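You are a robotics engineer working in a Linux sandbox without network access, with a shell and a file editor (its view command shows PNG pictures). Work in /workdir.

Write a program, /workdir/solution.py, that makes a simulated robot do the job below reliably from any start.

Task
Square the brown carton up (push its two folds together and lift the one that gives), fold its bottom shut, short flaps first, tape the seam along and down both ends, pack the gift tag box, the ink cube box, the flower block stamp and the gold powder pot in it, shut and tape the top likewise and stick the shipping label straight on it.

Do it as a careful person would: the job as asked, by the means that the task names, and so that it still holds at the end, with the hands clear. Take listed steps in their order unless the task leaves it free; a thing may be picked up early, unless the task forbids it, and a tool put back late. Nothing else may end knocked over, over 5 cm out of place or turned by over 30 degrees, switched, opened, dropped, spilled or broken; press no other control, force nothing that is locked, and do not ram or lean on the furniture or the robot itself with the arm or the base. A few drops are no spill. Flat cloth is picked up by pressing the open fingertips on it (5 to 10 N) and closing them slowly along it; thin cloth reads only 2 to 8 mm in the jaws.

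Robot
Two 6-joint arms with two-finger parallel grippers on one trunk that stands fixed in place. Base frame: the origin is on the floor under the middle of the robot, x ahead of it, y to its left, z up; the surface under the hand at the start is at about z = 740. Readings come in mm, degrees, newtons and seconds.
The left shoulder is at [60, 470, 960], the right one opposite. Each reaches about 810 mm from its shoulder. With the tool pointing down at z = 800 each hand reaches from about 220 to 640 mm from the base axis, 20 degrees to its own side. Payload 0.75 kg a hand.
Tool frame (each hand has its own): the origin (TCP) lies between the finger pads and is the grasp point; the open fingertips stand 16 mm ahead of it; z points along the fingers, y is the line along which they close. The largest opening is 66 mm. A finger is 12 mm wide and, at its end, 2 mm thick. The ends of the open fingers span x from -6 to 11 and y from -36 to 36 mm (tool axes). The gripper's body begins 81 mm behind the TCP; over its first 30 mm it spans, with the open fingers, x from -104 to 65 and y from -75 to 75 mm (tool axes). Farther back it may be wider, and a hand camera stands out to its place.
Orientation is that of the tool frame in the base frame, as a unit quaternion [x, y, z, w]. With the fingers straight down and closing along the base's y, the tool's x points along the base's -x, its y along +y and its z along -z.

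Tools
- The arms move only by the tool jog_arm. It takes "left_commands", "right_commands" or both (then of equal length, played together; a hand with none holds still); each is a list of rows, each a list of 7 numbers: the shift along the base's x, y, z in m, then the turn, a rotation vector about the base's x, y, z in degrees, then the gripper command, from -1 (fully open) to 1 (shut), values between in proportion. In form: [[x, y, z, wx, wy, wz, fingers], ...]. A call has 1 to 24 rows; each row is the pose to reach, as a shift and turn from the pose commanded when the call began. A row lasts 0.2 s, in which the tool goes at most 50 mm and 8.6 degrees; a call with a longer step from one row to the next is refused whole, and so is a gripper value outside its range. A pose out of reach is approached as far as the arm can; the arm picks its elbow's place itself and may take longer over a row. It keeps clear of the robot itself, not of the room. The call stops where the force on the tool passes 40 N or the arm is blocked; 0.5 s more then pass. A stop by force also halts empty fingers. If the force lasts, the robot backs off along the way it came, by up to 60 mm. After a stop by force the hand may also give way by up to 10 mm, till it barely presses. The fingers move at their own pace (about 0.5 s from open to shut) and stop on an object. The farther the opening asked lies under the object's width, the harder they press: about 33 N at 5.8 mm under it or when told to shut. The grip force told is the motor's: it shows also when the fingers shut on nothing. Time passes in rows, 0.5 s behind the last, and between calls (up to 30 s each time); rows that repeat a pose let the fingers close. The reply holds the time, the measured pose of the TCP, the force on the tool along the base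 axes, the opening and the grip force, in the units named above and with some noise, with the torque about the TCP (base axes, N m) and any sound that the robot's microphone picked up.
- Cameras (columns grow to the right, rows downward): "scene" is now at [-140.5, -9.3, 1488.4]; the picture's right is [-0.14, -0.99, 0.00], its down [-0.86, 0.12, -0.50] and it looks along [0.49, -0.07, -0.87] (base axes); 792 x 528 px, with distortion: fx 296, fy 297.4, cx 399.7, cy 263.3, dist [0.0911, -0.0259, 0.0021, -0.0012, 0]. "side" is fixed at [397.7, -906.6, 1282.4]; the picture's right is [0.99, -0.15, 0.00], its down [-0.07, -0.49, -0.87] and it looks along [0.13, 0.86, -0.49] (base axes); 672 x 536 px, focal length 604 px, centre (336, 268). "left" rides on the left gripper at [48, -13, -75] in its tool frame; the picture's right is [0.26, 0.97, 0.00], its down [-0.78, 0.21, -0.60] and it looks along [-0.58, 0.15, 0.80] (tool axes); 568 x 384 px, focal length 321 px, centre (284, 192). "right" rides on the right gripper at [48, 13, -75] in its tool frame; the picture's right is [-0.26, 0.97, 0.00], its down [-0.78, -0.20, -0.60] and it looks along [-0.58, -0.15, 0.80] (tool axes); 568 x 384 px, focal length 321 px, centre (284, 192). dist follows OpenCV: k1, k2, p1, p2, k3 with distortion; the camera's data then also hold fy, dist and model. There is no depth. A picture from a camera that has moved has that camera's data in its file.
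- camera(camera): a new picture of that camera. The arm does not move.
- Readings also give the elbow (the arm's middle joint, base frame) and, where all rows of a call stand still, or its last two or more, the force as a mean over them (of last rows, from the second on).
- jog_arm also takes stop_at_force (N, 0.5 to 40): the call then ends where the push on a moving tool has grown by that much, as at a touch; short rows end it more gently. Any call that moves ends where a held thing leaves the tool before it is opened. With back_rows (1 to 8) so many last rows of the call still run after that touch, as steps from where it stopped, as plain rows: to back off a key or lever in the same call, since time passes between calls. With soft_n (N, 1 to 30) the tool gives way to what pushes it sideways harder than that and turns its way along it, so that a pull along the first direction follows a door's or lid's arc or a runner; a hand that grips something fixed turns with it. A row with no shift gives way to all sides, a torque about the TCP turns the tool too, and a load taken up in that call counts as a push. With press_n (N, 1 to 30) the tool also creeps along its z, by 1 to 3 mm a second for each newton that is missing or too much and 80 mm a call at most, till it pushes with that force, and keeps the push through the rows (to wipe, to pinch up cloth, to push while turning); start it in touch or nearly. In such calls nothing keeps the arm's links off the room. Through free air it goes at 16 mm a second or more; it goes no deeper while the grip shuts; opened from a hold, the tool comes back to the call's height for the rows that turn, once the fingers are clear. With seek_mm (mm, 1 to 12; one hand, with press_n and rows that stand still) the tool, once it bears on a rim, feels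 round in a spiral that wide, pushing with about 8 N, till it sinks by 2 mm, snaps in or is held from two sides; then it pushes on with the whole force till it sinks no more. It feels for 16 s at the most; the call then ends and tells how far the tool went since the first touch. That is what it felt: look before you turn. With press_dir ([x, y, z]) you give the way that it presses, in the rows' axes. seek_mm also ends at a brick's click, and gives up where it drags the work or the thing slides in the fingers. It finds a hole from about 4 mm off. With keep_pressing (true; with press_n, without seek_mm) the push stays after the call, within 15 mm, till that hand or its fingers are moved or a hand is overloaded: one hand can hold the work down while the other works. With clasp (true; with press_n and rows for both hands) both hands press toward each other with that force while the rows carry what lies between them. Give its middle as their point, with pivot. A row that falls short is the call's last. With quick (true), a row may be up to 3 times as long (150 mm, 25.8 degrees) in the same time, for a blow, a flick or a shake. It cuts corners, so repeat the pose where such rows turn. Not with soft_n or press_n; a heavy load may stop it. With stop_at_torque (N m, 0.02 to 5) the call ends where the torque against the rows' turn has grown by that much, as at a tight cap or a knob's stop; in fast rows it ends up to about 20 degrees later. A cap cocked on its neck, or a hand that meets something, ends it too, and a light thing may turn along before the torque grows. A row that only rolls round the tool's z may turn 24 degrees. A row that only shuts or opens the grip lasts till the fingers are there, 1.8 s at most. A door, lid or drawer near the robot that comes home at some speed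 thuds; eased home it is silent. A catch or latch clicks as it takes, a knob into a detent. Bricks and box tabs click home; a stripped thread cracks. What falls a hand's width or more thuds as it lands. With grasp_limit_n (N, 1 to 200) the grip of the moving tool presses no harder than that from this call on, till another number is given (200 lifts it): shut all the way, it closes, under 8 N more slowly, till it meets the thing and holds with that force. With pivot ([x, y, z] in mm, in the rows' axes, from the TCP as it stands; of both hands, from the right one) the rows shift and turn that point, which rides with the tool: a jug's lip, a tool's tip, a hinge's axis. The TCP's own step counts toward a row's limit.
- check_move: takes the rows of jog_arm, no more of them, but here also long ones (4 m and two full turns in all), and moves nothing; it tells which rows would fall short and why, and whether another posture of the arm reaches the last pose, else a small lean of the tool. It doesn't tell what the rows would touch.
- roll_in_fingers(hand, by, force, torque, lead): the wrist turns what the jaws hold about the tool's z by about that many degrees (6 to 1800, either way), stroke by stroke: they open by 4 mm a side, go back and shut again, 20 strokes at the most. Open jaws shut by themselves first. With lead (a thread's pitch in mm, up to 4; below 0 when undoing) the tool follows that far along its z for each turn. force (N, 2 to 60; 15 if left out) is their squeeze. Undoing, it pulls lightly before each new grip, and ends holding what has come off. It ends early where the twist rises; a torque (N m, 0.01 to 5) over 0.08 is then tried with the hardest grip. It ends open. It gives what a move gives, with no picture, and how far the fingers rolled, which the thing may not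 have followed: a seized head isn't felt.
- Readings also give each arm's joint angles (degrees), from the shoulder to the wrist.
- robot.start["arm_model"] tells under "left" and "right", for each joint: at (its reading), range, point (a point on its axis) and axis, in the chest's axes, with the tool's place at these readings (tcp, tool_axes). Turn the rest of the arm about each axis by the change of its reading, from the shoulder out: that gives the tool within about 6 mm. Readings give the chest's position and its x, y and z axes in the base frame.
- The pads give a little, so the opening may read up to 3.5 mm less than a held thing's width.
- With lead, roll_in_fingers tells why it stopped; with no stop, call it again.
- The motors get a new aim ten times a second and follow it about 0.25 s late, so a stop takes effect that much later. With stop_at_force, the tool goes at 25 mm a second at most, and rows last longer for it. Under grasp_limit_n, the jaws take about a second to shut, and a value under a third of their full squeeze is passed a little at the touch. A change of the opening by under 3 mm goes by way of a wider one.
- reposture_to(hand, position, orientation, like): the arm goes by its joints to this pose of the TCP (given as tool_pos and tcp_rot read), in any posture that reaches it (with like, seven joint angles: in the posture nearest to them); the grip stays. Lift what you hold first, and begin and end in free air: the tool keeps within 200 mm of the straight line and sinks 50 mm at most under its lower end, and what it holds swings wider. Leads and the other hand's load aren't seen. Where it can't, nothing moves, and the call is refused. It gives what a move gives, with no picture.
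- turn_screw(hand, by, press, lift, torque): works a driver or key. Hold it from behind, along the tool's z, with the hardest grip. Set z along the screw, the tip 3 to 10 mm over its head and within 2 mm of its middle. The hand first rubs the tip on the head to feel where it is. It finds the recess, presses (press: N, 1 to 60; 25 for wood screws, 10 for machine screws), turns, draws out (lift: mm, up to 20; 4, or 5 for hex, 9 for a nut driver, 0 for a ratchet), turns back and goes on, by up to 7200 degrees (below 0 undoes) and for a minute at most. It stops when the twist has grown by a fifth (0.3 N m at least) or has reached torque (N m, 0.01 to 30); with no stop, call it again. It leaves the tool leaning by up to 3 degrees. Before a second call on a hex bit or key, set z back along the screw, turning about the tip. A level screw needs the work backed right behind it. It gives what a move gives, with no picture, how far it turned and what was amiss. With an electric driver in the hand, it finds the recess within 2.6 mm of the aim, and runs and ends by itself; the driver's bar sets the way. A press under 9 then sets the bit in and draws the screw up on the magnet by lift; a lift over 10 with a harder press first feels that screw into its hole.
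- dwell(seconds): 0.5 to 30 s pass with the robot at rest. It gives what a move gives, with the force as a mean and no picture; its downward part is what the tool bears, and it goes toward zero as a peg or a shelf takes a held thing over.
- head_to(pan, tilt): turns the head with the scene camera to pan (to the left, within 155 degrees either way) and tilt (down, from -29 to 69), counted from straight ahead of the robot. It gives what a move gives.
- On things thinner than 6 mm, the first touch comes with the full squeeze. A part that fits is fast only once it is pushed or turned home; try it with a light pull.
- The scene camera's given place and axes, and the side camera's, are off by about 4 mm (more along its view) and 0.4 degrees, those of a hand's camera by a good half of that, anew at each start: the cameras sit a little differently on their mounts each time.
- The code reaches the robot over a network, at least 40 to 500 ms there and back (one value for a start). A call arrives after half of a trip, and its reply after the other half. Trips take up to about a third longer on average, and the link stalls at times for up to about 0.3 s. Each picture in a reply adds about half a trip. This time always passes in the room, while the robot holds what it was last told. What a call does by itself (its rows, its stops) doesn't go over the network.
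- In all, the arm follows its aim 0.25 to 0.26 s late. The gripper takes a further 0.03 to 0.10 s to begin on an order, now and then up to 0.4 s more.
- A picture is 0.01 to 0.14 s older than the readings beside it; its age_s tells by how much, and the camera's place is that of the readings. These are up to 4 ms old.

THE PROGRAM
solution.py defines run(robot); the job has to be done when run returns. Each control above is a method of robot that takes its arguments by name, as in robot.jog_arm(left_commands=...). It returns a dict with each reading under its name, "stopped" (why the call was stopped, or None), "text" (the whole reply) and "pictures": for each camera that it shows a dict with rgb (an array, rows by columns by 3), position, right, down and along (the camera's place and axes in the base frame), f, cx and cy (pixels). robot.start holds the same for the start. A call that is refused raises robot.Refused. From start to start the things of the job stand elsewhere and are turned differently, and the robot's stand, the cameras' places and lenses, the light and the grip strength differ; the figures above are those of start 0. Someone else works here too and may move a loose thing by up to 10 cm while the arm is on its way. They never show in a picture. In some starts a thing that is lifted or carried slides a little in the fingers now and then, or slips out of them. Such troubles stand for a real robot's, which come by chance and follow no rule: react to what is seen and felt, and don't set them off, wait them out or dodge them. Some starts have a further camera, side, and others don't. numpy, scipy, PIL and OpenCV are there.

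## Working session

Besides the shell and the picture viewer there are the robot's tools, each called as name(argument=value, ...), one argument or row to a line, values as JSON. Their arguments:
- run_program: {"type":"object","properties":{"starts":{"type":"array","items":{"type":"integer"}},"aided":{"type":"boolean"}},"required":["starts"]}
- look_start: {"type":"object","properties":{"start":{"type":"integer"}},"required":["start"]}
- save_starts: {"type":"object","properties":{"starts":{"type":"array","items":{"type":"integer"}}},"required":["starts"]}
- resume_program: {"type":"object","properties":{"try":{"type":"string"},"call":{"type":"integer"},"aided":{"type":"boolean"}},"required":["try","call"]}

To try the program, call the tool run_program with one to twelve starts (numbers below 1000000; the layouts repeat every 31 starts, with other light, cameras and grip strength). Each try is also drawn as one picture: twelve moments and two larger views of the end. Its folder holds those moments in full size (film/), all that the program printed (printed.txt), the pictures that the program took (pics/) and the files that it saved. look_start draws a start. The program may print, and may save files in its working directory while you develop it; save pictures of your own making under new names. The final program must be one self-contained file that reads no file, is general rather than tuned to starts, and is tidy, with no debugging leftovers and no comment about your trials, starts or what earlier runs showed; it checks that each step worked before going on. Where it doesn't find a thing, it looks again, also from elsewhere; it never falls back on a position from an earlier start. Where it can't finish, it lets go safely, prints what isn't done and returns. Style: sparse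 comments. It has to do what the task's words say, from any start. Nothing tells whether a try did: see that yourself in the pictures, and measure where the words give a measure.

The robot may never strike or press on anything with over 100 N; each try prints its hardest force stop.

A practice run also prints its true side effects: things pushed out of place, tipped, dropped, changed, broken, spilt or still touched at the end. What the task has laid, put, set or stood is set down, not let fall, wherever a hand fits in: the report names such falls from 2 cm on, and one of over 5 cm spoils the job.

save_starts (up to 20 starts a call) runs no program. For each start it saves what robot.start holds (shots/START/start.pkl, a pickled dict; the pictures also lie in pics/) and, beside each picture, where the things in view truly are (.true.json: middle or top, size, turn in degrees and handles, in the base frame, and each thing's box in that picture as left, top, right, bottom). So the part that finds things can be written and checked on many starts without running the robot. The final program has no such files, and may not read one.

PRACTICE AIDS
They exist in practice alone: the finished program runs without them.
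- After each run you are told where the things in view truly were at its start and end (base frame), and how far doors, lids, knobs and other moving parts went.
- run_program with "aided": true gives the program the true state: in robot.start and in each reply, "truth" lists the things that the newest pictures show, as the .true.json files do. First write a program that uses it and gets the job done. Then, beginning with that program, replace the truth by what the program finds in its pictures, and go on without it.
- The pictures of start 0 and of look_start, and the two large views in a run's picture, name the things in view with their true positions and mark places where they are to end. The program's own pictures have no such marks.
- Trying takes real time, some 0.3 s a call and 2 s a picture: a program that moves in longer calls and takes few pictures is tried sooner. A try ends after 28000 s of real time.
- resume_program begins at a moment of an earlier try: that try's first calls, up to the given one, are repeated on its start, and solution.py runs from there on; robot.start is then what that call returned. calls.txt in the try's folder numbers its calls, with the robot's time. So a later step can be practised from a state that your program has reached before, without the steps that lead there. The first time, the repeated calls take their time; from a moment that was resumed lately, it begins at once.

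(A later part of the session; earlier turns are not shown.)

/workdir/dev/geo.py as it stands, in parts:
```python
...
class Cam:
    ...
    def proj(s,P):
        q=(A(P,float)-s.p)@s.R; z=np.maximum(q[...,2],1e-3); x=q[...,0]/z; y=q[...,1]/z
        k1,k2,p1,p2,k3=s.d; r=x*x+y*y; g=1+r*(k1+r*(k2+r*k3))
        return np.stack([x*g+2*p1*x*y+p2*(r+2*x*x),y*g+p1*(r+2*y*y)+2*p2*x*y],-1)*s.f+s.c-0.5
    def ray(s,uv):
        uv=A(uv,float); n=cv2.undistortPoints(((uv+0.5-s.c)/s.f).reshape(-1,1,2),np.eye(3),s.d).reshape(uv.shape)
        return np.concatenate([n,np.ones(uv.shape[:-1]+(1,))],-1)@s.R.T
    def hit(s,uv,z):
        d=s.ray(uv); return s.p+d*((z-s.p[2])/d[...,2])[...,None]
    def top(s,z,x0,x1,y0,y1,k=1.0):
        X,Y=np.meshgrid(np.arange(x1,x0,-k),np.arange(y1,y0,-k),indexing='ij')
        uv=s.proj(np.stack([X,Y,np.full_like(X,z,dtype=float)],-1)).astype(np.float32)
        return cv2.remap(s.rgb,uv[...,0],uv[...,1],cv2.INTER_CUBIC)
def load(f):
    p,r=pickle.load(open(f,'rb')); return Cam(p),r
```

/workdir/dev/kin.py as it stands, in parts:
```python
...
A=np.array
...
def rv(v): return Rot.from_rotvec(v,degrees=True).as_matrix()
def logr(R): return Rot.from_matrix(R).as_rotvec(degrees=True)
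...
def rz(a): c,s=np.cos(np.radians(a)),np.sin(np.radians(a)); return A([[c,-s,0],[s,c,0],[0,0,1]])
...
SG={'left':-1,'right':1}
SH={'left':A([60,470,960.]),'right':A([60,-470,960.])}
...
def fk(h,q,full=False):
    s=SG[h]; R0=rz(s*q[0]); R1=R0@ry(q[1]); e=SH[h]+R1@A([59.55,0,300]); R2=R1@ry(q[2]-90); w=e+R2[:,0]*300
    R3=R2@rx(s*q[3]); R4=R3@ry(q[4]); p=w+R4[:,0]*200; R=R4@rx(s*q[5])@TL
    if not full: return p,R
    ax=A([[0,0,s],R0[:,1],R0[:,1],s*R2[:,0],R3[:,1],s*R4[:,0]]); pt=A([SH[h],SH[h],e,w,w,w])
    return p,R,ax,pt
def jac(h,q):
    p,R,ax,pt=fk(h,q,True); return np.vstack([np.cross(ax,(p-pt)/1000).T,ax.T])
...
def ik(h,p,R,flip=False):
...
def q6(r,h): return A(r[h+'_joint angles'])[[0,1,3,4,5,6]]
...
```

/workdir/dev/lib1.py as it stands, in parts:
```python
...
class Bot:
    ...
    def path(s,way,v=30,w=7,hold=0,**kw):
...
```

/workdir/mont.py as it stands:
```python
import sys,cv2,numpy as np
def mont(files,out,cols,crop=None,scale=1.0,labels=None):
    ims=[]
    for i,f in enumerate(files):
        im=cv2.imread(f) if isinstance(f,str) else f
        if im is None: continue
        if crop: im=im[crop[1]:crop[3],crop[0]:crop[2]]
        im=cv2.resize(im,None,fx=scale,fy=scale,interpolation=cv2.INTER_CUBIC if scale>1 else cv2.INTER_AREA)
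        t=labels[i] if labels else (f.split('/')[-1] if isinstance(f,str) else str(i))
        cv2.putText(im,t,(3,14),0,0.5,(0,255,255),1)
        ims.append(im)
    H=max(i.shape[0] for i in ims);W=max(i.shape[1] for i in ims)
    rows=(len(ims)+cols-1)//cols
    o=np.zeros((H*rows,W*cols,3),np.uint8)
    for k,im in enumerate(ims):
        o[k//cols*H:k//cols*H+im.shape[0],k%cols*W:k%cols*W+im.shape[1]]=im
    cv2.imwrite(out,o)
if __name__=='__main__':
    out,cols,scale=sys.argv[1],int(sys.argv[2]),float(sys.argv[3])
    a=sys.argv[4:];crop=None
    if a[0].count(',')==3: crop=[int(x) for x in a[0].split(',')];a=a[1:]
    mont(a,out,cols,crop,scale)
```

```bash
cd /workdir; cat > dev/fit1.py <<'E'
import sys; sys.path.insert(0,'dev')
from kin import *
import pickle
np.set_printoptions(precision=2,suppress=True,linewidth=160)
def grav(h,q):
    p,R,ax,pt=fk(h,q,True); g=A([0,0,1.])
    e,w=pt[2],pt[3]
    def t(P,n): return A([np.cross((P-pt[i])/1000,g)@ax[i] if i<n else 0 for i in range(6)])
    return np.stack([t(e,2),t(w,3),t(p,6),t(w+R[:,0]*100,6)-t(w,6)],1)
for run in ['005_start0','005_start22']:
  L=pickle.load(open(f'runs/{run}/log.pkl','rb'))
  for h in SG:
    D=[];T=[];G=[];seen=set()
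    for r in L:
        p,R=r['cmd'][h]; k=tuple(p)
        if k in seen: continue
        seen.add(k)
        q=ik(h,r[h+'_tool_pos'],Rot.from_quat(r[h+'_tcp_rot']).as_matrix()); q=q6(r,h); qc=ik(h,p,R)
        D.append(np.radians(qc-q)); T.append(jac(h,q).T@np.r_[r[h+'_contact_force'],r[h+'_ft_torque']]); G.append(grav(h,q))
    D,T,G=A(D)[2:],A(T)[2:],A(G)[2:]
    print(run,h)
    for j in range(6):
        X=np.column_stack([T[:,j],G[:,j]]); c=np.linalg.lstsq(X,D[:,j],rcond=1e-6)[0]
        print(j,'kp',round(-1/c[0],1),'g(N)',c[1:]/-c[0],'res deg',np.degrees(np.std(D[:,j]-X@c)).round(2),'D',np.degrees([D[:,j].min(),D[:,j].max()]),'tau',A([T[:,j].min(),T[:,j].max()]))
E
python3 dev/fit1.py; R=runs/005_start0; python3 mont.py v/a.png 6 0.5 $R/left??.png $R/right??.png
```

```text
005_start0 left
0 kp 10179.5 g(N) [0. 0. 0. 0.] res deg 0.18 D [-0.39  0.19] tau [-0.93  1.45]
1 kp -212.1 g(N) [ 76.27 -29.43 -10.79 -31.08] res deg 0.75 D [-2.8   0.19] tau [-1.61  2.08]
2 kp 243.2 g(N) [0.   1.26 2.46 8.86] res deg 0.18 D [-1.43  0.4 ] tau [-3.07  4.35]
3 kp 157.2 g(N) [ 0.    0.    8.81 -5.49] res deg 0.35 D [-0.81  0.72] tau [-0.4   0.52]
4 kp -1298.4 g(N) [ -0.    -0.   -84.17  34.5 ] res deg 0.25 D [-0.43  0.65] tau [-2.48  2.99]
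5 kp 19.4 g(N) [ 0.    0.   -0.   -0.89] res deg 0.44 D [-0.53  1.28] tau [-0.05  0.12]
005_start0 right
0 kp 835.0 g(N) [0. 0. 0. 0.] res deg 0.21 D [-0.29  0.41] tau [-0.95  1.47]
1 kp -2584.4 g(N) [ 474.69  -79.84 -241.7   287.29] res deg 1.01 D [-3.29 -0.01] tau [-1.79  2.84]
2 kp 427.8 g(N) [-0.   14.45 -8.35 33.45] res deg 0.14 D [-1.26  0.44] tau [-3.61  4.53]
3 kp -95.0 g(N) [-0.   -0.   -0.35  1.18] res deg 0.37 D [-0.61  0.96] tau [-0.39  0.3 ]
4 kp -2316.8 g(N) [   0.     -0.   -253.28  167.38] res deg 0.2 D [-0.71  0.64] tau [-2.88  3.96]
5 kp 47.7 g(N) [ 0.    0.    0.   -2.41] res deg 0.45 D [-0.64  0.89] tau [-0.08  0.11]
005_start22 left
0 kp -800.2 g(N) [-0. -0. -0. -0.] res deg 0.13 D [-0.22  0.32] tau [-0.65  1.05]
1 kp -199.6 g(N) [ 53.65 -22.6   -9.44  13.07] res deg 0.95 D [-3.04  0.08] tau [-1.56  2.11]
2 kp 308.7 g(N) [-0.    6.47 -1.88  3.73] res deg 0.19 D [-1.3   0.41] tau [-2.85  3.95]
3 kp 57.6 g(N) [-0.    0.    1.63 -1.63] res deg 0.29 D [-0.49  0.64] tau [-0.27  0.3 ]
4 kp 8795.4 g(N) [   0.      0.    856.08 -315.53] res deg 0.3 D [-0.8   0.71] tau [-2.42  3.33]
5 kp 8.7 g(N) [ 0.    0.    0.   -0.29] res deg 0.41 D [-1.1   0.88] tau [-0.06  0.06]
005_start22 right
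0 kp 562.7 g(N) [0. 0. 0. 0.] res deg 0.15 D [-0.26  0.29] tau [-1.73  0.93]
1 kp -84.7 g(N) [  8.62 -26.79  16.2   -1.73] res deg 0.97 D [-3.09  0.04] tau [-1.1   2.64]
2 kp 366.5 g(N) [ 0.    1.04  5.83 -0.24] res deg 0.32 D [-1.64  0.48] tau [-4.13  4.6 ]
3 kp 215.1 g(N) [ -0.     0.    27.   -13.05] res deg 0.18 D [-0.65  0.56] tau [-0.18  0.49]
4 kp -1003.7 g(N) [ -0.    -0.   -11.89  16.03] res deg 0.34 D [-0.84  0.55] tau [-3.45  4.04]
5 kp 11.4 g(N) [ 0.    0.   -0.   -0.85] res deg 0.31 D [-0.46  0.81] tau [-0.1   0.08]
```

View /workdir/v/a.png

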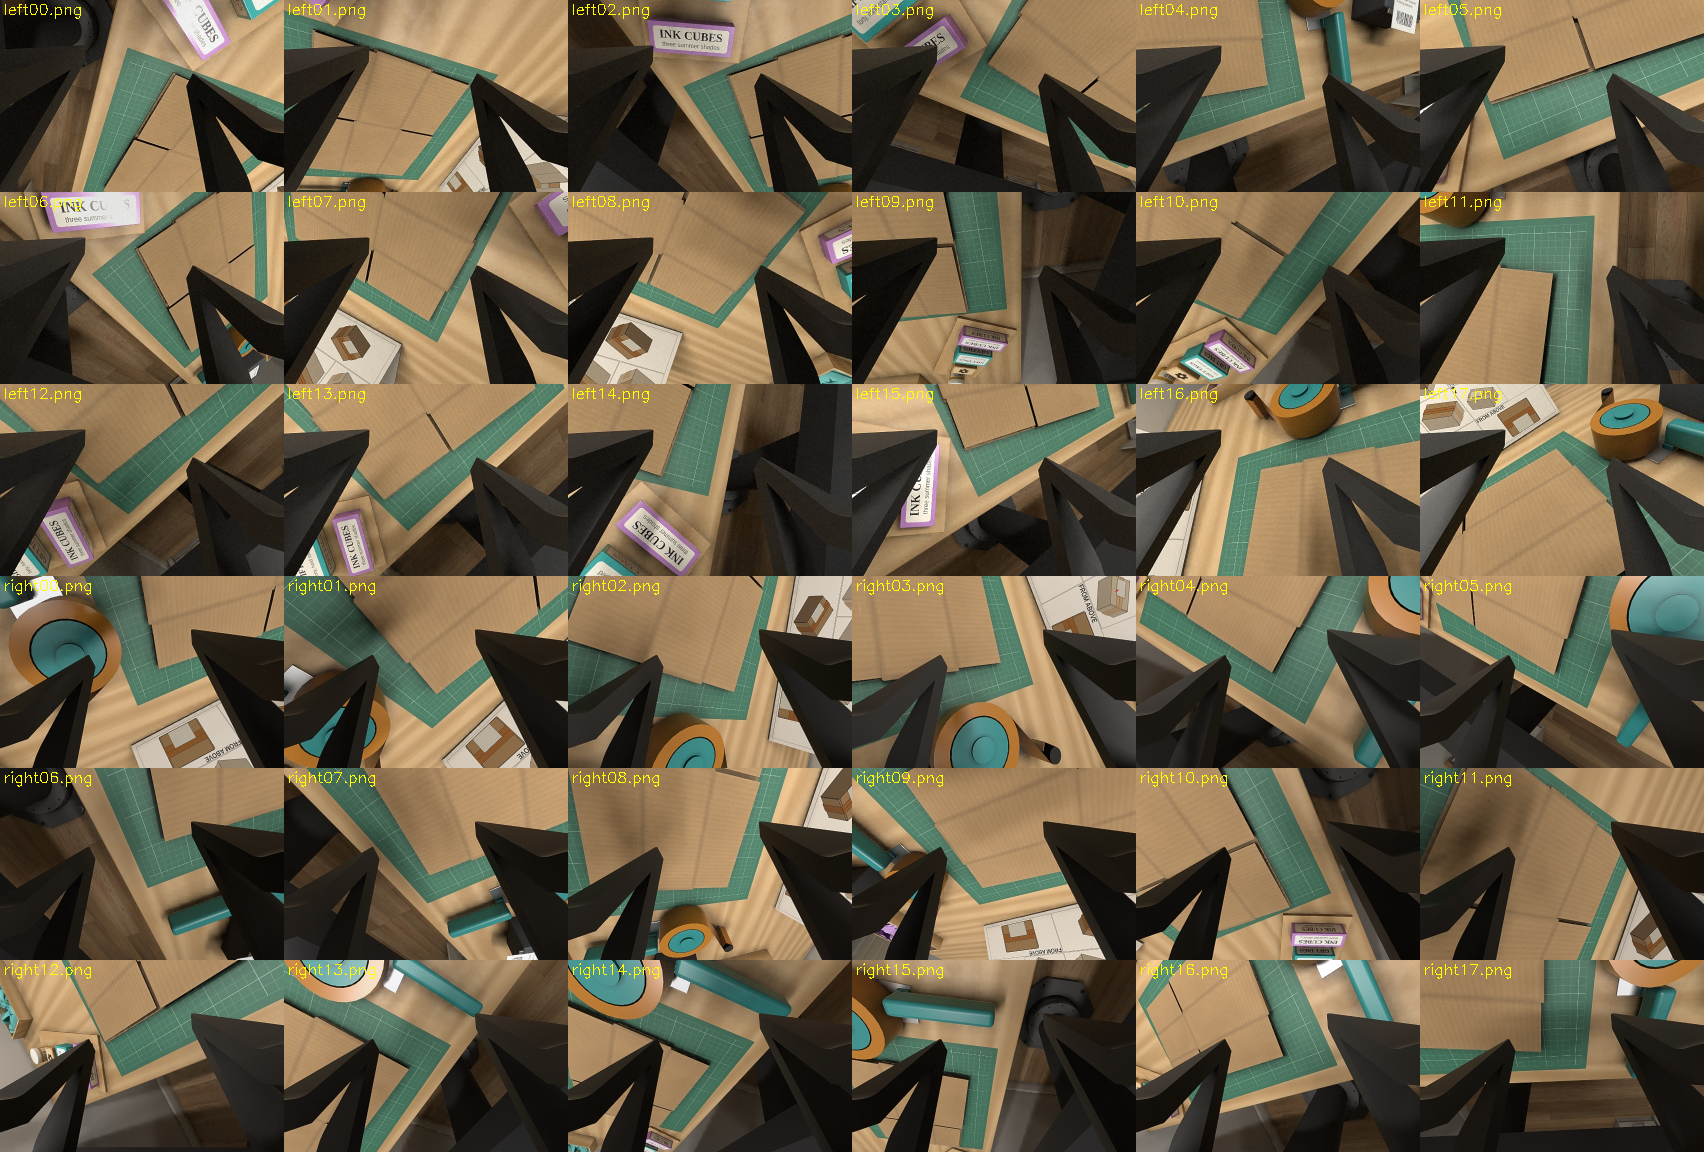

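```bash
cd /workdir; python3 - <<'E'
import sys; sys.path.insert(0,'dev')
from geo import *
R='runs/005_start0/'
ims=[]
for n,box in [('left11',(290,490,-290,-40)),('right07',(290,490,-290,-40)),('right03',(510,710,-290,-40)),('left12',(290,490,-30,220))]:
    c,r=load(R+n+'.pkl'); ims.append(c.top(740,*box,1/3)[:,:,::-1].copy())
cv2.imwrite('v/a.png',np.vstack([np.hstack(ims[:2]),np.hstack(ims[2:])]))
E
```

```text
(no output)
```

View /workdir/v/a.png

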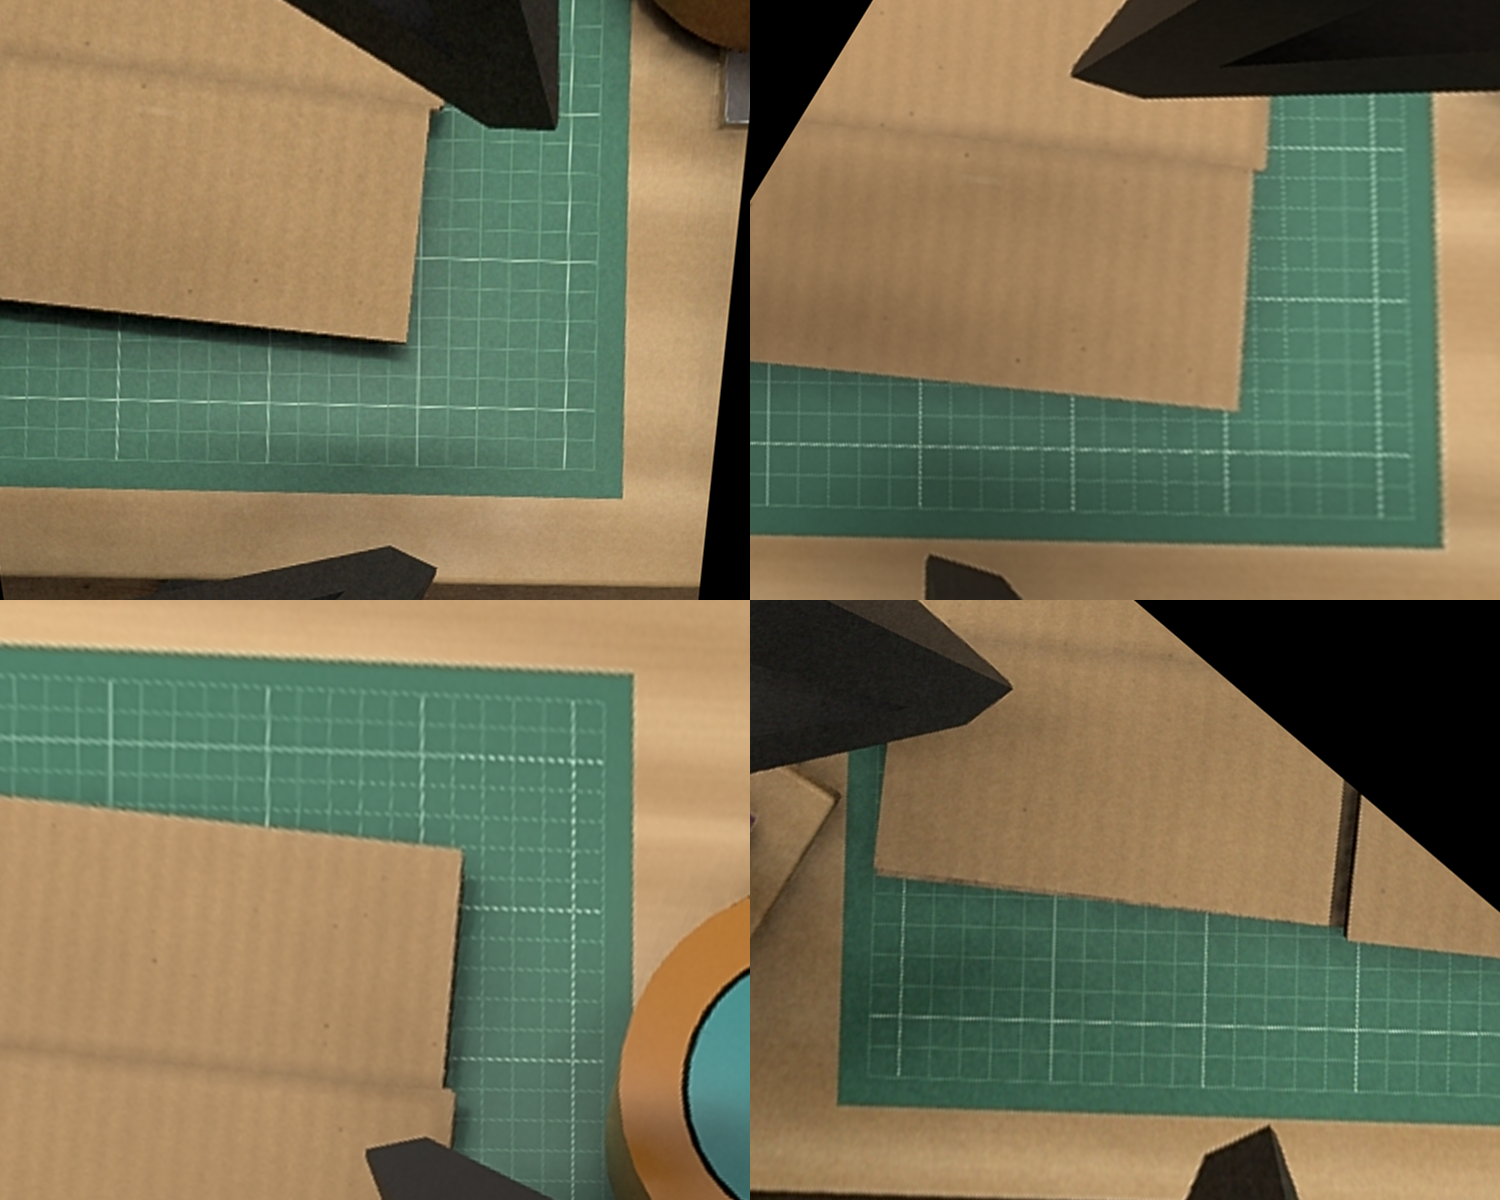

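```bash
cd /workdir; cat > dev/matfit.py <<'E'
import sys; sys.path.insert(0,'dev')
from geo import *
from kin import *
from scipy.optimize import least_squares
import copy
def sample(img,uv):
    uv=uv.astype(np.float32); return cv2.remap(img,uv[...,0],uv[...,1],cv2.INTER_LINEAR,borderValue=np.nan)
def green(rgb):
    f=cv2.GaussianBlur(rgb.astype(np.float32),(0,0),0.7); r,g,b=f[...,0],f[...,1],f[...,2]
    return (g-r)/(g+r+12),f
def lines(kind):
    P=[];N=[]
    if kind=='edge':
        for s in(-1,1):
            for t in np.arange(-210,211,4.): P.append([s*180,t]);N.append([s,0])
            for t in np.arange(-170,171,4.): P.append([t,s*220]);N.append([0,s])
    else:
        st=50 if kind=='heavy' else 10
        for x in range(-170,171,10):
            if x%st==0:
                for t in np.arange(-205,206,10.): P.append([x,t]);N.append([1,0])
        for y in range(-210,211,10):
            if y%st==0:
                for t in np.arange(-165,166,10.): P.append([t,y]);N.append([0,1])
    z=np.zeros((len(P),1)); return np.hstack([P,z]),np.hstack([N,z])
LN={k:lines(k) for k in('edge','heavy','thin')}
def measure(c,G,f,kind,rng):
    P,N=LN[kind]; st=0.5 if rng>5 else 0.25; t=np.arange(-rng-3,rng+3.01,st)
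    front=(P-c.p)@c.R[:,2]>30; P,N=P[front],N[front]
    X=P[:,None]+N[:,None]*t[None,:,None]; uv=c.proj(X); g=sample(G,uv); k=int(3/st)
    if kind=='edge':
        m=np.clip(np.nan_to_num(g,nan=0)/0.1,-1,1); cs=np.cumsum(m,1)
        sc=((cs[:,k:-k]-cs[:,:-2*k])-(cs[:,2*k:]-cs[:,k:-k]))/(2*k); i=sc.argmax(1); ok=sc.max(1)>0.55
        e=sample(f[...,0]-f[...,1],uv); d=np.nan_to_num(np.gradient(e,axis=1)); w=np.clip(d,0,None)**2*(np.abs(np.arange(len(t))[None]-(i+k)[:,None])<=k*.7)
        off=(w*t).sum(1)/(w.sum(1)+1e-9)
    else:
        L=sample(f[...,1],uv); T=np.cross(N,[0,0,1.])
        for s in(-2.5,2.5): L=L+sample(f[...,1],c.proj(X+T[:,None]*s))
        L=np.log(L+1); sc=np.nan_to_num(L[:,k:-k]-np.maximum(L[:,:-2*k],L[:,2*k:]),nan=-1)
        sc[~((g[:,:-2*k]>0.06)&(g[:,2*k:]>0.06))]=-1
        i=sc.argmax(1); ok=sc.max(1)>(0.12 if kind=='heavy' else 0.035)
        w=np.clip(sc-0.5*sc.max(1,keepdims=True),0,None)*(np.abs(np.arange(sc.shape[1])[None]-i[:,None])<=k*.7); off=(w*t[k:-k]).sum(1)/(w.sum(1)+1e-9)
    Q=P+N*off[:,None]; T=np.cross(N,[0,0,1.]); a=c.proj(Q); du=c.proj(Q+T)-a; dn=c.proj(Q+N)-a
    px=np.abs(du[:,0]*dn[:,1]-du[:,1]*dn[:,0])/np.linalg.norm(du,axis=1)
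    if kind=='thin': ok&=px>0.6
    return (c.ray(a[ok])@c.R if ok.any() else np.zeros((0,3))),P[ok],N[ok],px[ok]
def solve(c,c0,obs,scale,prior):
    r,P,N,w=[np.concatenate(x) for x in zip(*obs)]
    def res(x):
        R=rv(x[3:])@c0.R; p=c0.p+x[:3]; d=r@R.T; Q=p-d*(p[2]/d[:,2])[:,None]
        return np.r_[((Q-P)*N).sum(1)*w,x[:3]/prior[0],x[3:]/prior[1]]
    s=least_squares(res,np.r_[c.p-c0.p,logr(c.R@c0.R.T)],loss='cauchy',f_scale=scale)
    c.p=c0.p+s.x[:3]; c.R=rv(s.x[3:])@c0.R
    e=s.fun[:-6]; return len(e),np.median(np.abs(e)),np.sqrt(np.diag(np.linalg.inv(s.jac.T@s.jac)))*0.5
def matpose(cam,C,yaw=0,thin=True):
    c0=copy.copy(cam); M=rz(yaw); c0.p=M.T@(cam.p-C); c0.R=M.T@cam.R; c=copy.copy(c0); G,f=green(cam.rgb)
    for rng,sc in((30,8),(12,2)): o=solve(c,c0,[measure(c,G,f,'edge',rng)],sc,(3,0.7))
    if thin:
        for rng in(8,5): o=solve(c,c0,[measure(c,G,f,'edge',rng),measure(c,G,f,'heavy',rng)],1.5,(10,3))
        for rng in(3,2): o=solve(c,c0,[measure(c,G,f,'edge',3),measure(c,G,f,'thin',rng)],0.5,(30,10))
    else: o=solve(c,c0,[measure(c,G,f,'edge',5)],0.5,(8,0.8))
    c.p=M@c.p+C; c.R=M@c.R
    return c,o
if __name__=='__main__':
    np.set_printoptions(precision=1,suppress=True,linewidth=160)
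    out={}
    for run,C in(('005_start0',A([500,-30,740.])),('005_start22',A([450,20,740.]))):
        cam,r=load(f'runs/{run}/s0.pkl'); c,o=matpose(cam,C,thin=False); print('scene',c.p-cam.p,logr(c.R@cam.R.T),o[:2], c.hit(cam.proj(C),740)-C)
        for h in SG:
            for i in range(18):
                cam,r=load(f'runs/{run}/{h}{i:02d}.pkl'); c,o=matpose(cam,C)
                p,R=A(r[h+'_tool_pos']),Rot.from_quat(r[h+'_tcp_rot']).as_matrix(); dR=c.R@cam.R.T; pt=c.p+dR@(p-cam.p)
                if run=='005_start0': print(h[0],i,o[0],round(o[1],2),'dp',pt-p,'dr',logr(dR),'sd',o[2][:3].max().round(1),o[2][3:].max().round(2))
                out[run,h,i]=(r,pt,dR@R,o)
    pickle.dump(out,open('dev/cal1.pkl','wb'))
E
time python3 dev/matfit.py
```

```text
scene [0. 0. 0.] [0. 0. 0.] (0, np.float64(nan)) [-0.  0.  0.]
l 0 477 0.14 dp [ 1.9  3.  -1.4] dr [-0.1 -1.3  1. ] sd 0.3 0.07
l 1 263 0.13 dp [ 8.5 15.9 13. ] dr [-1.9  2.5 -0.4] sd 1.1 0.17
l 2 412 0.12 dp [ 1.8  2.  -1.8] dr [ 0.3 -1.2  1.1] sd 0.4 0.07
l 3 308 0.11 dp [ 1.2  0.5 -1.9] dr [ 0.3 -0.9  1.1] sd 0.7 0.19
l 4 374 0.13 dp [-4.6 -1.7  3.4] dr [-1.4 -0.2  0.9] sd 0.7 0.15
l 5 378 0.11 dp [-6.5 -3.3 -0.3] dr [-1.7  0.1 -0.3] sd 0.2 0.06
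l 6 491 0.12 dp [ 0.1 -0.5  1.3] dr [-1.2 -0.7  0.4] sd 0.3 0.06
l 7 288 0.08 dp [-0.8  6.1 -3.9] dr [ 0.7 -0.2  1.5] sd 0.7 0.14
l 8 246 0.09 dp [-0.7  4.9 -1.4] dr [-0.2 -1.2  1.5] sd 1.0 0.19
l 9 321 0.14 dp [-3.3  3.4 -0. ] dr [-0.7 -1.6  1.6] sd 0.5 0.11
l 10 346 0.15 dp [-3.1  1.6 -0. ] dr [-0.5 -1.3  1.5] sd 0.4 0.11
l 11 408 0.14 dp [-5.5  1.5  1.4] dr [-1.3 -0.1  1.1] sd 0.4 0.09
l 12 373 0.15 dp [-2.7  2.  -1.8] dr [ 0.4 -0.6  1.5] sd 0.5 0.12
l 13 489 0.16 dp [-2.8  1.7 -0.7] dr [-0.1 -0.5  1.3] sd 0.5 0.1
l 14 280 0.12 dp [-3.6  4.3 -3.9] dr [1.7 1.1 1. ] sd 1.2 0.27
l 15 440 0.13 dp [-2.7  3.3 -1.2] dr [0.7 0.6 1. ] sd 0.8 0.18
l 16 479 0.08 dp [-4.7  2.6 -4.5] dr [0.4 0.9 1. ] sd 0.3 0.05
l 17 192 0.1 dp [-9.3 -3.7 -1.2] dr [-1.7  0.8 -1.5] sd 0.7 0.16
r 0 151 1.6 dp [ 0. -0.  0.] dr [-0. -0. -0.] sd 9.8 2.17
numpy/_core/fromnumeric.py:3860: RuntimeWarning: Mean of empty slice.
  return _methods._mean(a, axis=axis, dtype=dtype,
numpy/_core/_methods.py:144: RuntimeWarning: invalid value encountered in scalar divide
  ret = ret.dtype.type(ret / rcount)
Traceback (most recent call last):
  File "/workdir/dev/matfit.py", line 71, in <module>
    cam,r=load(f'runs/{run}/{h}{i:02d}.pkl'); c,o=matpose(cam,C)
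                                                  ~~~~~~~^^^^^^^
  File "/workdir/dev/matfit.py", line 57, in matpose
    for rng,sc in((30,8),(12,2)): o=solve(c,c0,[measure(c,G,f,'edge',rng)],sc,(3,0.7))
                                                ~~~~~~~^^^^^^^^^^^^^^^^^^
  File "/workdir/dev/matfit.py", line 30, in measure
    X=P[:,None]+N[:,None]*t[None,:,None]; uv=c.proj(X); g=sample(G,uv); k=int(3/st)
                                                          ~~~~~~^^^^^^
  File "/workdir/dev/matfit.py", line 7, in sample
    uv=uv.astype(np.float32); return cv2.remap(img,uv[...,0],uv[...,1],cv2.INTER_LINEAR,borderValue=np.nan)
                                     ~~~~~~~~~^^^^^^^^^^^^^^^^^^^^^^^^^^^^^^^^^^^^^^^^^^^^^^^^^^^^^^^^^^^^^
cv2.error: OpenCV(4.12.0) /io/opencv/modules/imgproc/src/imgwarp.cpp:1703: error: (-215:Assertion failed) !_map1.empty() in function 'remap'


real	0m2.601s
user	0m2.305s
sys	0m0.372s
```

```bash
cd /workdir; python3 - <<'E'
s=open('dev/matfit.py').read()
s=s.replace("P,N=LN[kind]; st=0.5 if rng>5 else 0.25; t=np.arange(-rng-3,rng+3.01,st)","P,N=LN[kind]; hw=max(3,round(3*c.p[2]/c.f[0])); st=0.5 if rng>5 else 0.25; t=np.arange(-rng-hw,rng+hw+.01,st)").replace("k=int(3/st)","k=int(hw/st)")
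a=s.index("    s=least_squares"); b=s.index("def matpose")
s=s[:a]+'''    x=np.r_[c.p-c0.p,logr(c.R@c0.R.T)]
    for it in range(8):
        e=res(x); J=np.stack([(res(x+d*1e-3)-e)/1e-3 for d in np.eye(6)],1)
        W=np.r_[1/(1+(e[:-6]/(scale*(1+3*(it<3))))**2),np.ones(6)]; H=J.T@(J*W[:,None]); x=x-np.linalg.solve(H,J.T@(W*e))
    c.p=c0.p+x[:3]; c.R=rv(x[3:])@c0.R
    e=res(x)[:-6]; return len(e),np.median(np.abs(e)),np.sqrt(np.diag(np.linalg.inv(H)))*0.5
'''+s[b:]
s=s.replace("if run=='005_start0': print","if run=='005_start0' and h=='right' or o[1]>.2 or o[0]<200: print")
s=s.replace("for rng,sc in((30,8),(12,2)): o=solve(c,c0,[measure(c,G,f,'edge',rng)],sc,(3,0.7))","for rng,sc in((30,4),(12,1.5)): o=solve(c,c0,[measure(c,G,f,'edge',rng)],sc,(0.7,0.2))")
open('dev/matfit.py','w').write(s)
E
time python3 dev/matfit.py
```

```text
scene [-1.5  5.  -0.9] [ 0.1 -0.   0. ] (301, np.float64(0.04611932868766028)) [-1.6  6.1  0. ]
l 17 191 0.11 dp [-9.3 -3.7 -1.2] dr [-1.7  0.8 -1.5] sd 0.6 0.14
r 0 342 0.07 dp [-4.6  9.5 -0.7] dr [-0.9 -2.4  0.5] sd 0.4 0.1
r 1 466 0.07 dp [-3.9 11.8  0.9] dr [-0.6 -2.5  0.6] sd 0.2 0.05
r 2 441 0.08 dp [-5.8  8.7 -0. ] dr [-2.1 -1.6  0. ] sd 0.2 0.05
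r 3 389 0.07 dp [-7.1  8.4 -1.7] dr [-2.7 -0.3  0.1] sd 0.3 0.08
r 4 608 0.11 dp [0.6 4.6 1.2] dr [-2.2 -1.2  0.3] sd 0.4 0.08
r 5 456 0.11 dp [ 3.2  6.7 -2.6] dr [-1.6 -1.8  0.4] sd 0.3 0.09
r 6 264 0.15 dp [-0.3 17.2  2.6] dr [ 1.  -1.8  1.5] sd 0.4 0.14
r 7 392 0.16 dp [ 1.3 15.7  0.3] dr [ 0.5 -2.1  0.9] sd 0.3 0.07
r 8 439 0.09 dp [-2.3 16.8  2.4] dr [ 0.2 -2.3  0.8] sd 0.4 0.05
r 9 402 0.09 dp [-5.3 15.2 -0.8] dr [ 0.5 -2.4  0.8] sd 0.4 0.06
r 10 393 0.11 dp [-5.9  9.5 -0.2] dr [ 1.3 -2.   0.5] sd 0.3 0.07
r 11 214 0.11 dp [-7.1 16.2  5.7] dr [ 0.7 -2.3  0.7] sd 0.3 0.08
r 12 383 0.1 dp [-7.4 13.2  3.8] dr [ 1.2 -0.6  2.6] sd 0.2 0.06
r 13 520 0.12 dp [2.7 6.1 1.7] dr [-0.  -1.9  1.4] sd 0.4 0.07
r 14 439 0.11 dp [1.4 3.2 0.1] dr [-0.6 -2.1  1.1] sd 0.3 0.09
r 15 385 0.09 dp [0.6 2.7 0.6] dr [-0.1 -2.1  1.4] sd 0.4 0.08
r 16 548 0.11 dp [ 0.1 10.3  5.3] dr [ 0.4 -1.8  1.9] sd 0.2 0.04
r 17 344 0.12 dp [ 4.3 10.2  0.2] dr [-0.  -1.9  1.2] sd 0.4 0.12
scene [1.9 5.5 0.5] [ 0.2 -0.  -0. ] (196, np.float64(0.09023846337029154)) [2.3 8.3 0. ]
l 4 190 0.08 dp [4.1 6.5 0.4] dr [-1.8  2.3  3.6] sd 1.2 0.27
l 8 189 0.19 dp [1.4 4.8 4.4] dr [-0.9  2.7  3.7] sd 1.7 0.43
r 13 195 0.06 dp [ 2.  -5.4  1.5] dr [0.9 2.9 1. ] sd 1.0 0.18
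real	0m7.658s
user	0m6.918s
sys	0m0.949s
```

```bash
cd /workdir; cat > dev/fit2.py <<'E'
import sys; sys.path.insert(0,'dev')
from kin import *
import pickle
np.set_printoptions(precision=2,suppress=True,linewidth=170)
D=pickle.load(open('dev/cal1.pkl','rb'))
def gtau(h,q):
    p,R,ax,pt=fk(h,q,True); g=A([0,0,-9.81]); e,w=pt[2],pt[3]
    ms=[(0.8,(SH[h]+e*2)/3,2),(0.4,e*0.6+w*.4,3),(0.4,e*.2+w*.8,4),(0.9,w+(p-w)*.45,6),(0.15,w+(p-w)*.5-R[:,0]*80,6)]
    return A([sum(m*np.cross((P-pt[i])/1000,g)@ax[i] for m,P,n in ms if i<n) for i in range(6)])
for run in ['005_start0','005_start22']:
  for h in SG:
    X=[];Y=[];DQ=[];TG=[];TF=[]
    for i in range(18):
        r,pt,Rt,o=D[run,h,i]
        if o[0]<210 or (run,h,i)==('005_start0','left',1): continue
        p,R=A(r[h+'_tool_pos']),Rot.from_quat(r[h+'_tcp_rot']).as_matrix(); q=q6(r,h); J=jac(h,q); Js=J*np.radians(1)*A([1000]*3+[57.3*5]*3)[:,None]
        y=np.r_[pt-p,logr(Rt@R.T)*5]; tg=gtau(h,q); tf=J.T@np.r_[r[h+'_contact_force'],r[h+'_ft_torque']]
        C=np.zeros((6,6)); C[3:,3:]=R*5; cp=R@A([48,13*SG[h],-75]); C[:3,:3]=R; C[:3,3:]=np.cross(R.T,-cp).T*np.radians(1)
        M=np.zeros((6,3)); M[0,0]=M[1,1]=M[2,2]=1
        X.append((Js,Js*tg,Js*np.tanh(tg/0.05),C,M,Js*tf));Y.append(y);DQ.append(np.linalg.solve(Js,y));TG.append(tg);TF.append(tf)
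    Y=np.concatenate(Y); print(run,h,len(X))
    pri=[2,0.5,0.5,A([2,2,2,.3,.3,.3]),5,0.3]
    for use in([0,3,4],[0,1,3,4],[0,2,3,4],[0,1,2,3,4],[0,1,2,3,4,5]):
        M=np.vstack([np.hstack([x[k] for k in use]) for x in X]); P=np.concatenate([np.ones(X[0][k].shape[1])*pri[k] for k in use])
        c=np.linalg.solve(M.T@M+np.diag(1/P**2),M.T@Y); e=(Y-M@c).reshape(-1,6)
        print(use,'res',e[:,:3].std(0),e[:,3:].std(0)/5)
        if len(use)>=5: print('    ',c)
E
python3 dev/fit2.py
```

```text
005_start0 left 16
[0, 3, 4] res [0.41 0.58 0.64] [0.17 0.17 0.08]
[0, 1, 3, 4] res [0.46 0.48 0.59] [0.14 0.14 0.07]
[0, 2, 3, 4] res [0.46 0.61 0.62] [0.16 0.15 0.07]
[0, 1, 2, 3, 4] res [0.45 0.48 0.59] [0.14 0.14 0.07]
     [ 0.54  0.49 -0.05 -0.87 -1.15  2.02  0.   -0.04  0.03  0.11 -0.34  0.    0.    0.03 -0.    0.02  0.03 -0.04 -0.1   2.21  1.04  0.06 -0.03 -0.09 -1.57  6.08  1.4 ]
[0, 1, 2, 3, 4, 5] res [0.47 0.47 0.57] [0.14 0.13 0.07]
     [ 0.56  0.52  0.14 -0.87 -1.15  2.03  0.   -0.05 -0.02  0.09 -0.29 -0.    0.    0.03  0.01  0.03  0.04 -0.06 -0.16  2.18  1.02  0.06 -0.03 -0.09 -1.45  6.13  1.3  -0.
 -0.02  0.02 -0.   -0.02  0.03]
005_start0 right 18
[0, 3, 4] res [0.22 0.3  0.34] [0.13 0.08 0.04]
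[0, 1, 3, 4] res [0.25 0.28 0.33] [0.11 0.06 0.03]
[0, 2, 3, 4] res [0.27 0.28 0.33] [0.11 0.06 0.03]
[0, 1, 2, 3, 4] res [0.26 0.28 0.33] [0.11 0.06 0.03]
     [ 0.55  0.23 -0.23 -1.28 -2.01 -0.13  0.   -0.    0.04  0.21 -0.08 -0.01  0.    0.01 -0.01  0.05  0.01 -0.05  4.2   1.69 -0.03 -0.03 -0.2  -0.01 -6.01  6.37  1.53]
[0, 1, 2, 3, 4, 5] res [0.28 0.3  0.29] [0.1  0.06 0.02]
     [ 0.56  0.19 -0.08 -1.28 -2.   -0.12  0.   -0.    0.    0.2  -0.03 -0.01  0.    0.01 -0.01  0.05  0.01 -0.04  4.23  1.68 -0.18 -0.03 -0.2  -0.01 -5.85  6.4   1.27  0.01
 -0.    0.01 -0.01 -0.    0.01]
005_start22 left 14
[0, 3, 4] res [2.22 4.53 1.72] [0.43 0.37 0.22]
[0, 1, 3, 4] res [2.28 4.35 1.72] [0.42 0.34 0.23]
[0, 2, 3, 4] res [2.33 4.56 1.72] [0.4  0.33 0.23]
[0, 1, 2, 3, 4] res [2.27 4.36 1.71] [0.41 0.34 0.22]
     [-1.2   2.13 -1.98  2.42  0.81  1.72  0.   -0.08  0.04 -0.33 -0.57  0.02  0.    0.13 -0.12  0.09  0.01 -0.03  2.82 -1.26 -3.92 -0.07 -0.17 -0.03 -5.05  6.05  2.64]
[0, 1, 2, 3, 4, 5] res [2.13 3.95 1.93] [0.42 0.34 0.25]
     [-1.19  2.11 -0.12  2.43  0.87  1.71  0.   -0.06 -0.44 -0.32 -0.46  0.03  0.    0.13 -0.01  0.09  0.03 -0.    2.84 -1.13 -3.99 -0.09 -0.2  -0.03 -5.19  6.26  2.46  0.2
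 -0.15  0.14 -0.24 -0.12 -0.17]
005_start22 right 16
[0, 3, 4] res [0.81 0.48 0.81] [0.14 0.3  0.04]
[0, 1, 3, 4] res [0.77 0.38 0.74] [0.15 0.28 0.04]
[0, 2, 3, 4] res [0.77 0.44 0.82] [0.15 0.29 0.04]
[0, 1, 2, 3, 4] res [0.77 0.38 0.73] [0.14 0.28 0.05]
     [-1.34 -0.58 -0.09  3.22  0.85 -2.04  0.    0.03  0.17  0.28 -0.09  0.    0.   -0.04 -0.01 -0.03  0.07  0.04  2.8  -0.25 -1.35 -0.3   0.42 -0.03  4.91  3.37  1.12]
[0, 1, 2, 3, 4, 5] res [0.73 0.41 0.53] [0.13 0.26 0.07]
     [-1.34 -0.62  0.37  3.16  0.86 -2.03  0.    0.03  0.07  0.23 -0.    0.01  0.   -0.04  0.02 -0.01  0.08  0.06  2.86 -0.38 -1.61 -0.28  0.41 -0.03  4.87  3.66  0.55  0.03
 -0.03  0.04  0.27 -0.03 -0.07]
```

```bash
cd /workdir; cat > dev/fit3.py <<'E'
import sys; sys.path.insert(0,'dev')
from kin import *
import pickle
np.set_printoptions(precision=2,suppress=True,linewidth=170)
def gtau(h,q):
    p,R,ax,pt=fk(h,q,True); g=A([0,0,-9.81]); e,w=pt[2],pt[3]
    ms=[(0.8,(SH[h]+e*2)/3,2),(0.4,e*0.6+w*.4,3),(0.4,e*.2+w*.8,4),(0.9,w+(p-w)*.45,6),(0.15,w+(p-w)*.5-R[:,0]*80,6)]
    return A([sum(m*np.cross((P-pt[i])/1000,g)@ax[i] for m,P,n in ms if i<n) for i in range(6)])
rows=[]
for run in ['005_start0','005_start22']:
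  L=pickle.load(open(f'runs/{run}/log.pkl','rb'))
  for h in SG:
    prev=None;pk=None;R_=[]
    for r in L:
        p,R=r['cmd'][h]; k=tuple(p); q=q6(r,h)
        if k==pk: prev=q; continue
        pk=k; qc=ik(h,p,R)
        if prev is not None: R_.append((q-qc,qc-prev,gtau(h,q),jac(h,q).T@np.r_[r[h+'_contact_force'],r[h+'_ft_torque']]))
        prev=q
    E,S,G,T=[A(x) for x in zip(*R_)]
    print(run,h)
    for j in range(6):
        m=np.abs(S[:,j])>4; s=np.sign(S[m,j]); g=G[m,j]
        X=np.column_stack([g,s,s*np.abs(g)]) if j in(1,2) else np.column_stack([g,s]); c=np.linalg.lstsq(X,E[m,j],rcond=None)[0]; c2=np.linalg.lstsq(X,T[m,j],rcond=None)[0]
        print(j,m.sum(),c,'res',np.std(E[m,j]-X@c).round(2),'| tau',c2,np.std(T[m,j]-X@c2).round(2),'g range',A([g.min(),g.max()]))
E
python3 dev/fit3.py
```

```text
Traceback (most recent call last):
  File "/workdir/dev/fit3.py", line 15, in <module>
    p,R=r['cmd'][h]; k=tuple(p); q=q6(r,h)
                                   ~~^^^^^
  File "/workdir/dev/kin.py", line 37, in q6
    def q6(r,h): return A(r[h+'_joint angles'])[[0,1,3,4,5,6]]
                          ~^^^^^^^^^^^^^^^^^^^
KeyError: 'left_joint angles'
```

```bash
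cd /workdir; sed -i "s/^        p,R=r\['cmd'\]\[h\]; k=tuple(p); q=q6(r,h)/        if h+'_joint angles' not in r: continue\n&/" dev/fit3.py; python3 dev/fit3.py; python3 -c "
import pickle
L=pickle.load(open('runs/005_start0/log.pkl','rb')); print(L[2].keys(),L[2]['text'])"
```

```text
005_start0 left
0 16 [ 0.   -0.17] res 0.07 | tau [ 0.   -0.03] 0.66 g range [0. 0.]
1 16 [ 0.16 -0.64 -0.08] res 0.12 | tau [ 0.04 -0.36  0.05] 0.84 g range [ 5.26 11.67]
2 18 [ 0.1  -0.77  0.04] res 0.18 | tau [ 0.08 -2.35 -0.09] 0.84 g range [3.6  4.94]
3 12 [-0.38 -0.38] res 0.34 | tau [-0.46 -0.02] 0.24 g range [-0.48  0.6 ]
4 16 [ 0.25 -0.25] res 0.16 | tau [2.31 0.51] 1.82 g range [-0.55  0.5 ]
5 17 [-0.04 -0.35] res 0.32 | tau [ 0.21 -0.02] 0.04 g range [-0.04  0.08]
005_start0 right
0 14 [ 0.   -0.19] res 0.09 | tau [ 0.  -0.2] 0.53 g range [0. 0.]
1 15 [ 0.15 -0.51 -0.09] res 0.09 | tau [ 0.09 -0.42  0.09] 0.64 g range [ 4.61 11.5 ]
2 17 [ 0.09 -0.59  0.01] res 0.27 | tau [ 0.08  0.19 -0.82] 0.66 g range [3.55 4.9 ]
3 16 [ 0.05 -0.35] res 0.25 | tau [0.09 0.02] 0.2 g range [-0.42  0.22]
4 18 [ 0.88 -0.17] res 0.24 | tau [-1.3  1. ] 1.91 g range [-0.14  0.53]
5 17 [ 0.78 -0.39] res 0.23 | tau [-0.87 -0.01] 0.03 g range [-0.06  0.08]
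005_start22 left
0 14 [ 0.   -0.09] res 0.11 | tau [ 0.   -0.05] 0.39 g range [0. 0.]
1 16 [ 0.17 -0.74 -0.07] res 0.11 | tau [ 0.07 -1.12  0.18] 0.41 g range [ 3.77 11.32]
2 19 [ 0.07 -0.18 -0.08] res 0.18 | tau [ 0.07 -1.86 -0.2 ] 0.69 g range [3.63 5.  ]
3 9 [0.38 0.03] res 0.39 | tau [-0.23 -0.04] 0.16 g range [-0.31  0.13]
4 17 [ 0.47 -0.32] res 0.19 | tau [-1.47 -0.51] 2.07 g range [-0.23  0.49]
5 17 [-1.52 -0.32] res 0.36 | tau [-0.38 -0.02] 0.03 g range [-0.04  0.07]
005_start22 right
0 15 [ 0.   -0.18] res 0.05 | tau [ 0.   -0.22] 0.7 g range [0. 0.]
1 14 [ 0.16 -0.68 -0.07] res 0.16 | tau [ 0.02 -1.99  0.28] 0.88 g range [ 5.15 11.35]
2 16 [ 0.08 -0.72  0.03] res 0.3 | tau [ 0.01  1.5  -1.14] 0.62 g range [3.93 4.88]
3 16 [ 0.55 -0.21] res 0.19 | tau [-0.83 -0.1 ] 0.18 g range [-0.4   0.29]
4 15 [ 0.22 -0.29] res 0.26 | tau [1.19 1.67] 1.41 g range [-0.14  0.37]
5 17 [ 1.76 -0.44] res 0.16 | tau [ 0.03 -0.02] 0.04 g range [-0.06  0.04]
dict_keys(['stopped', 'text', 'taken', 'truth', 'cmd']) taken
```

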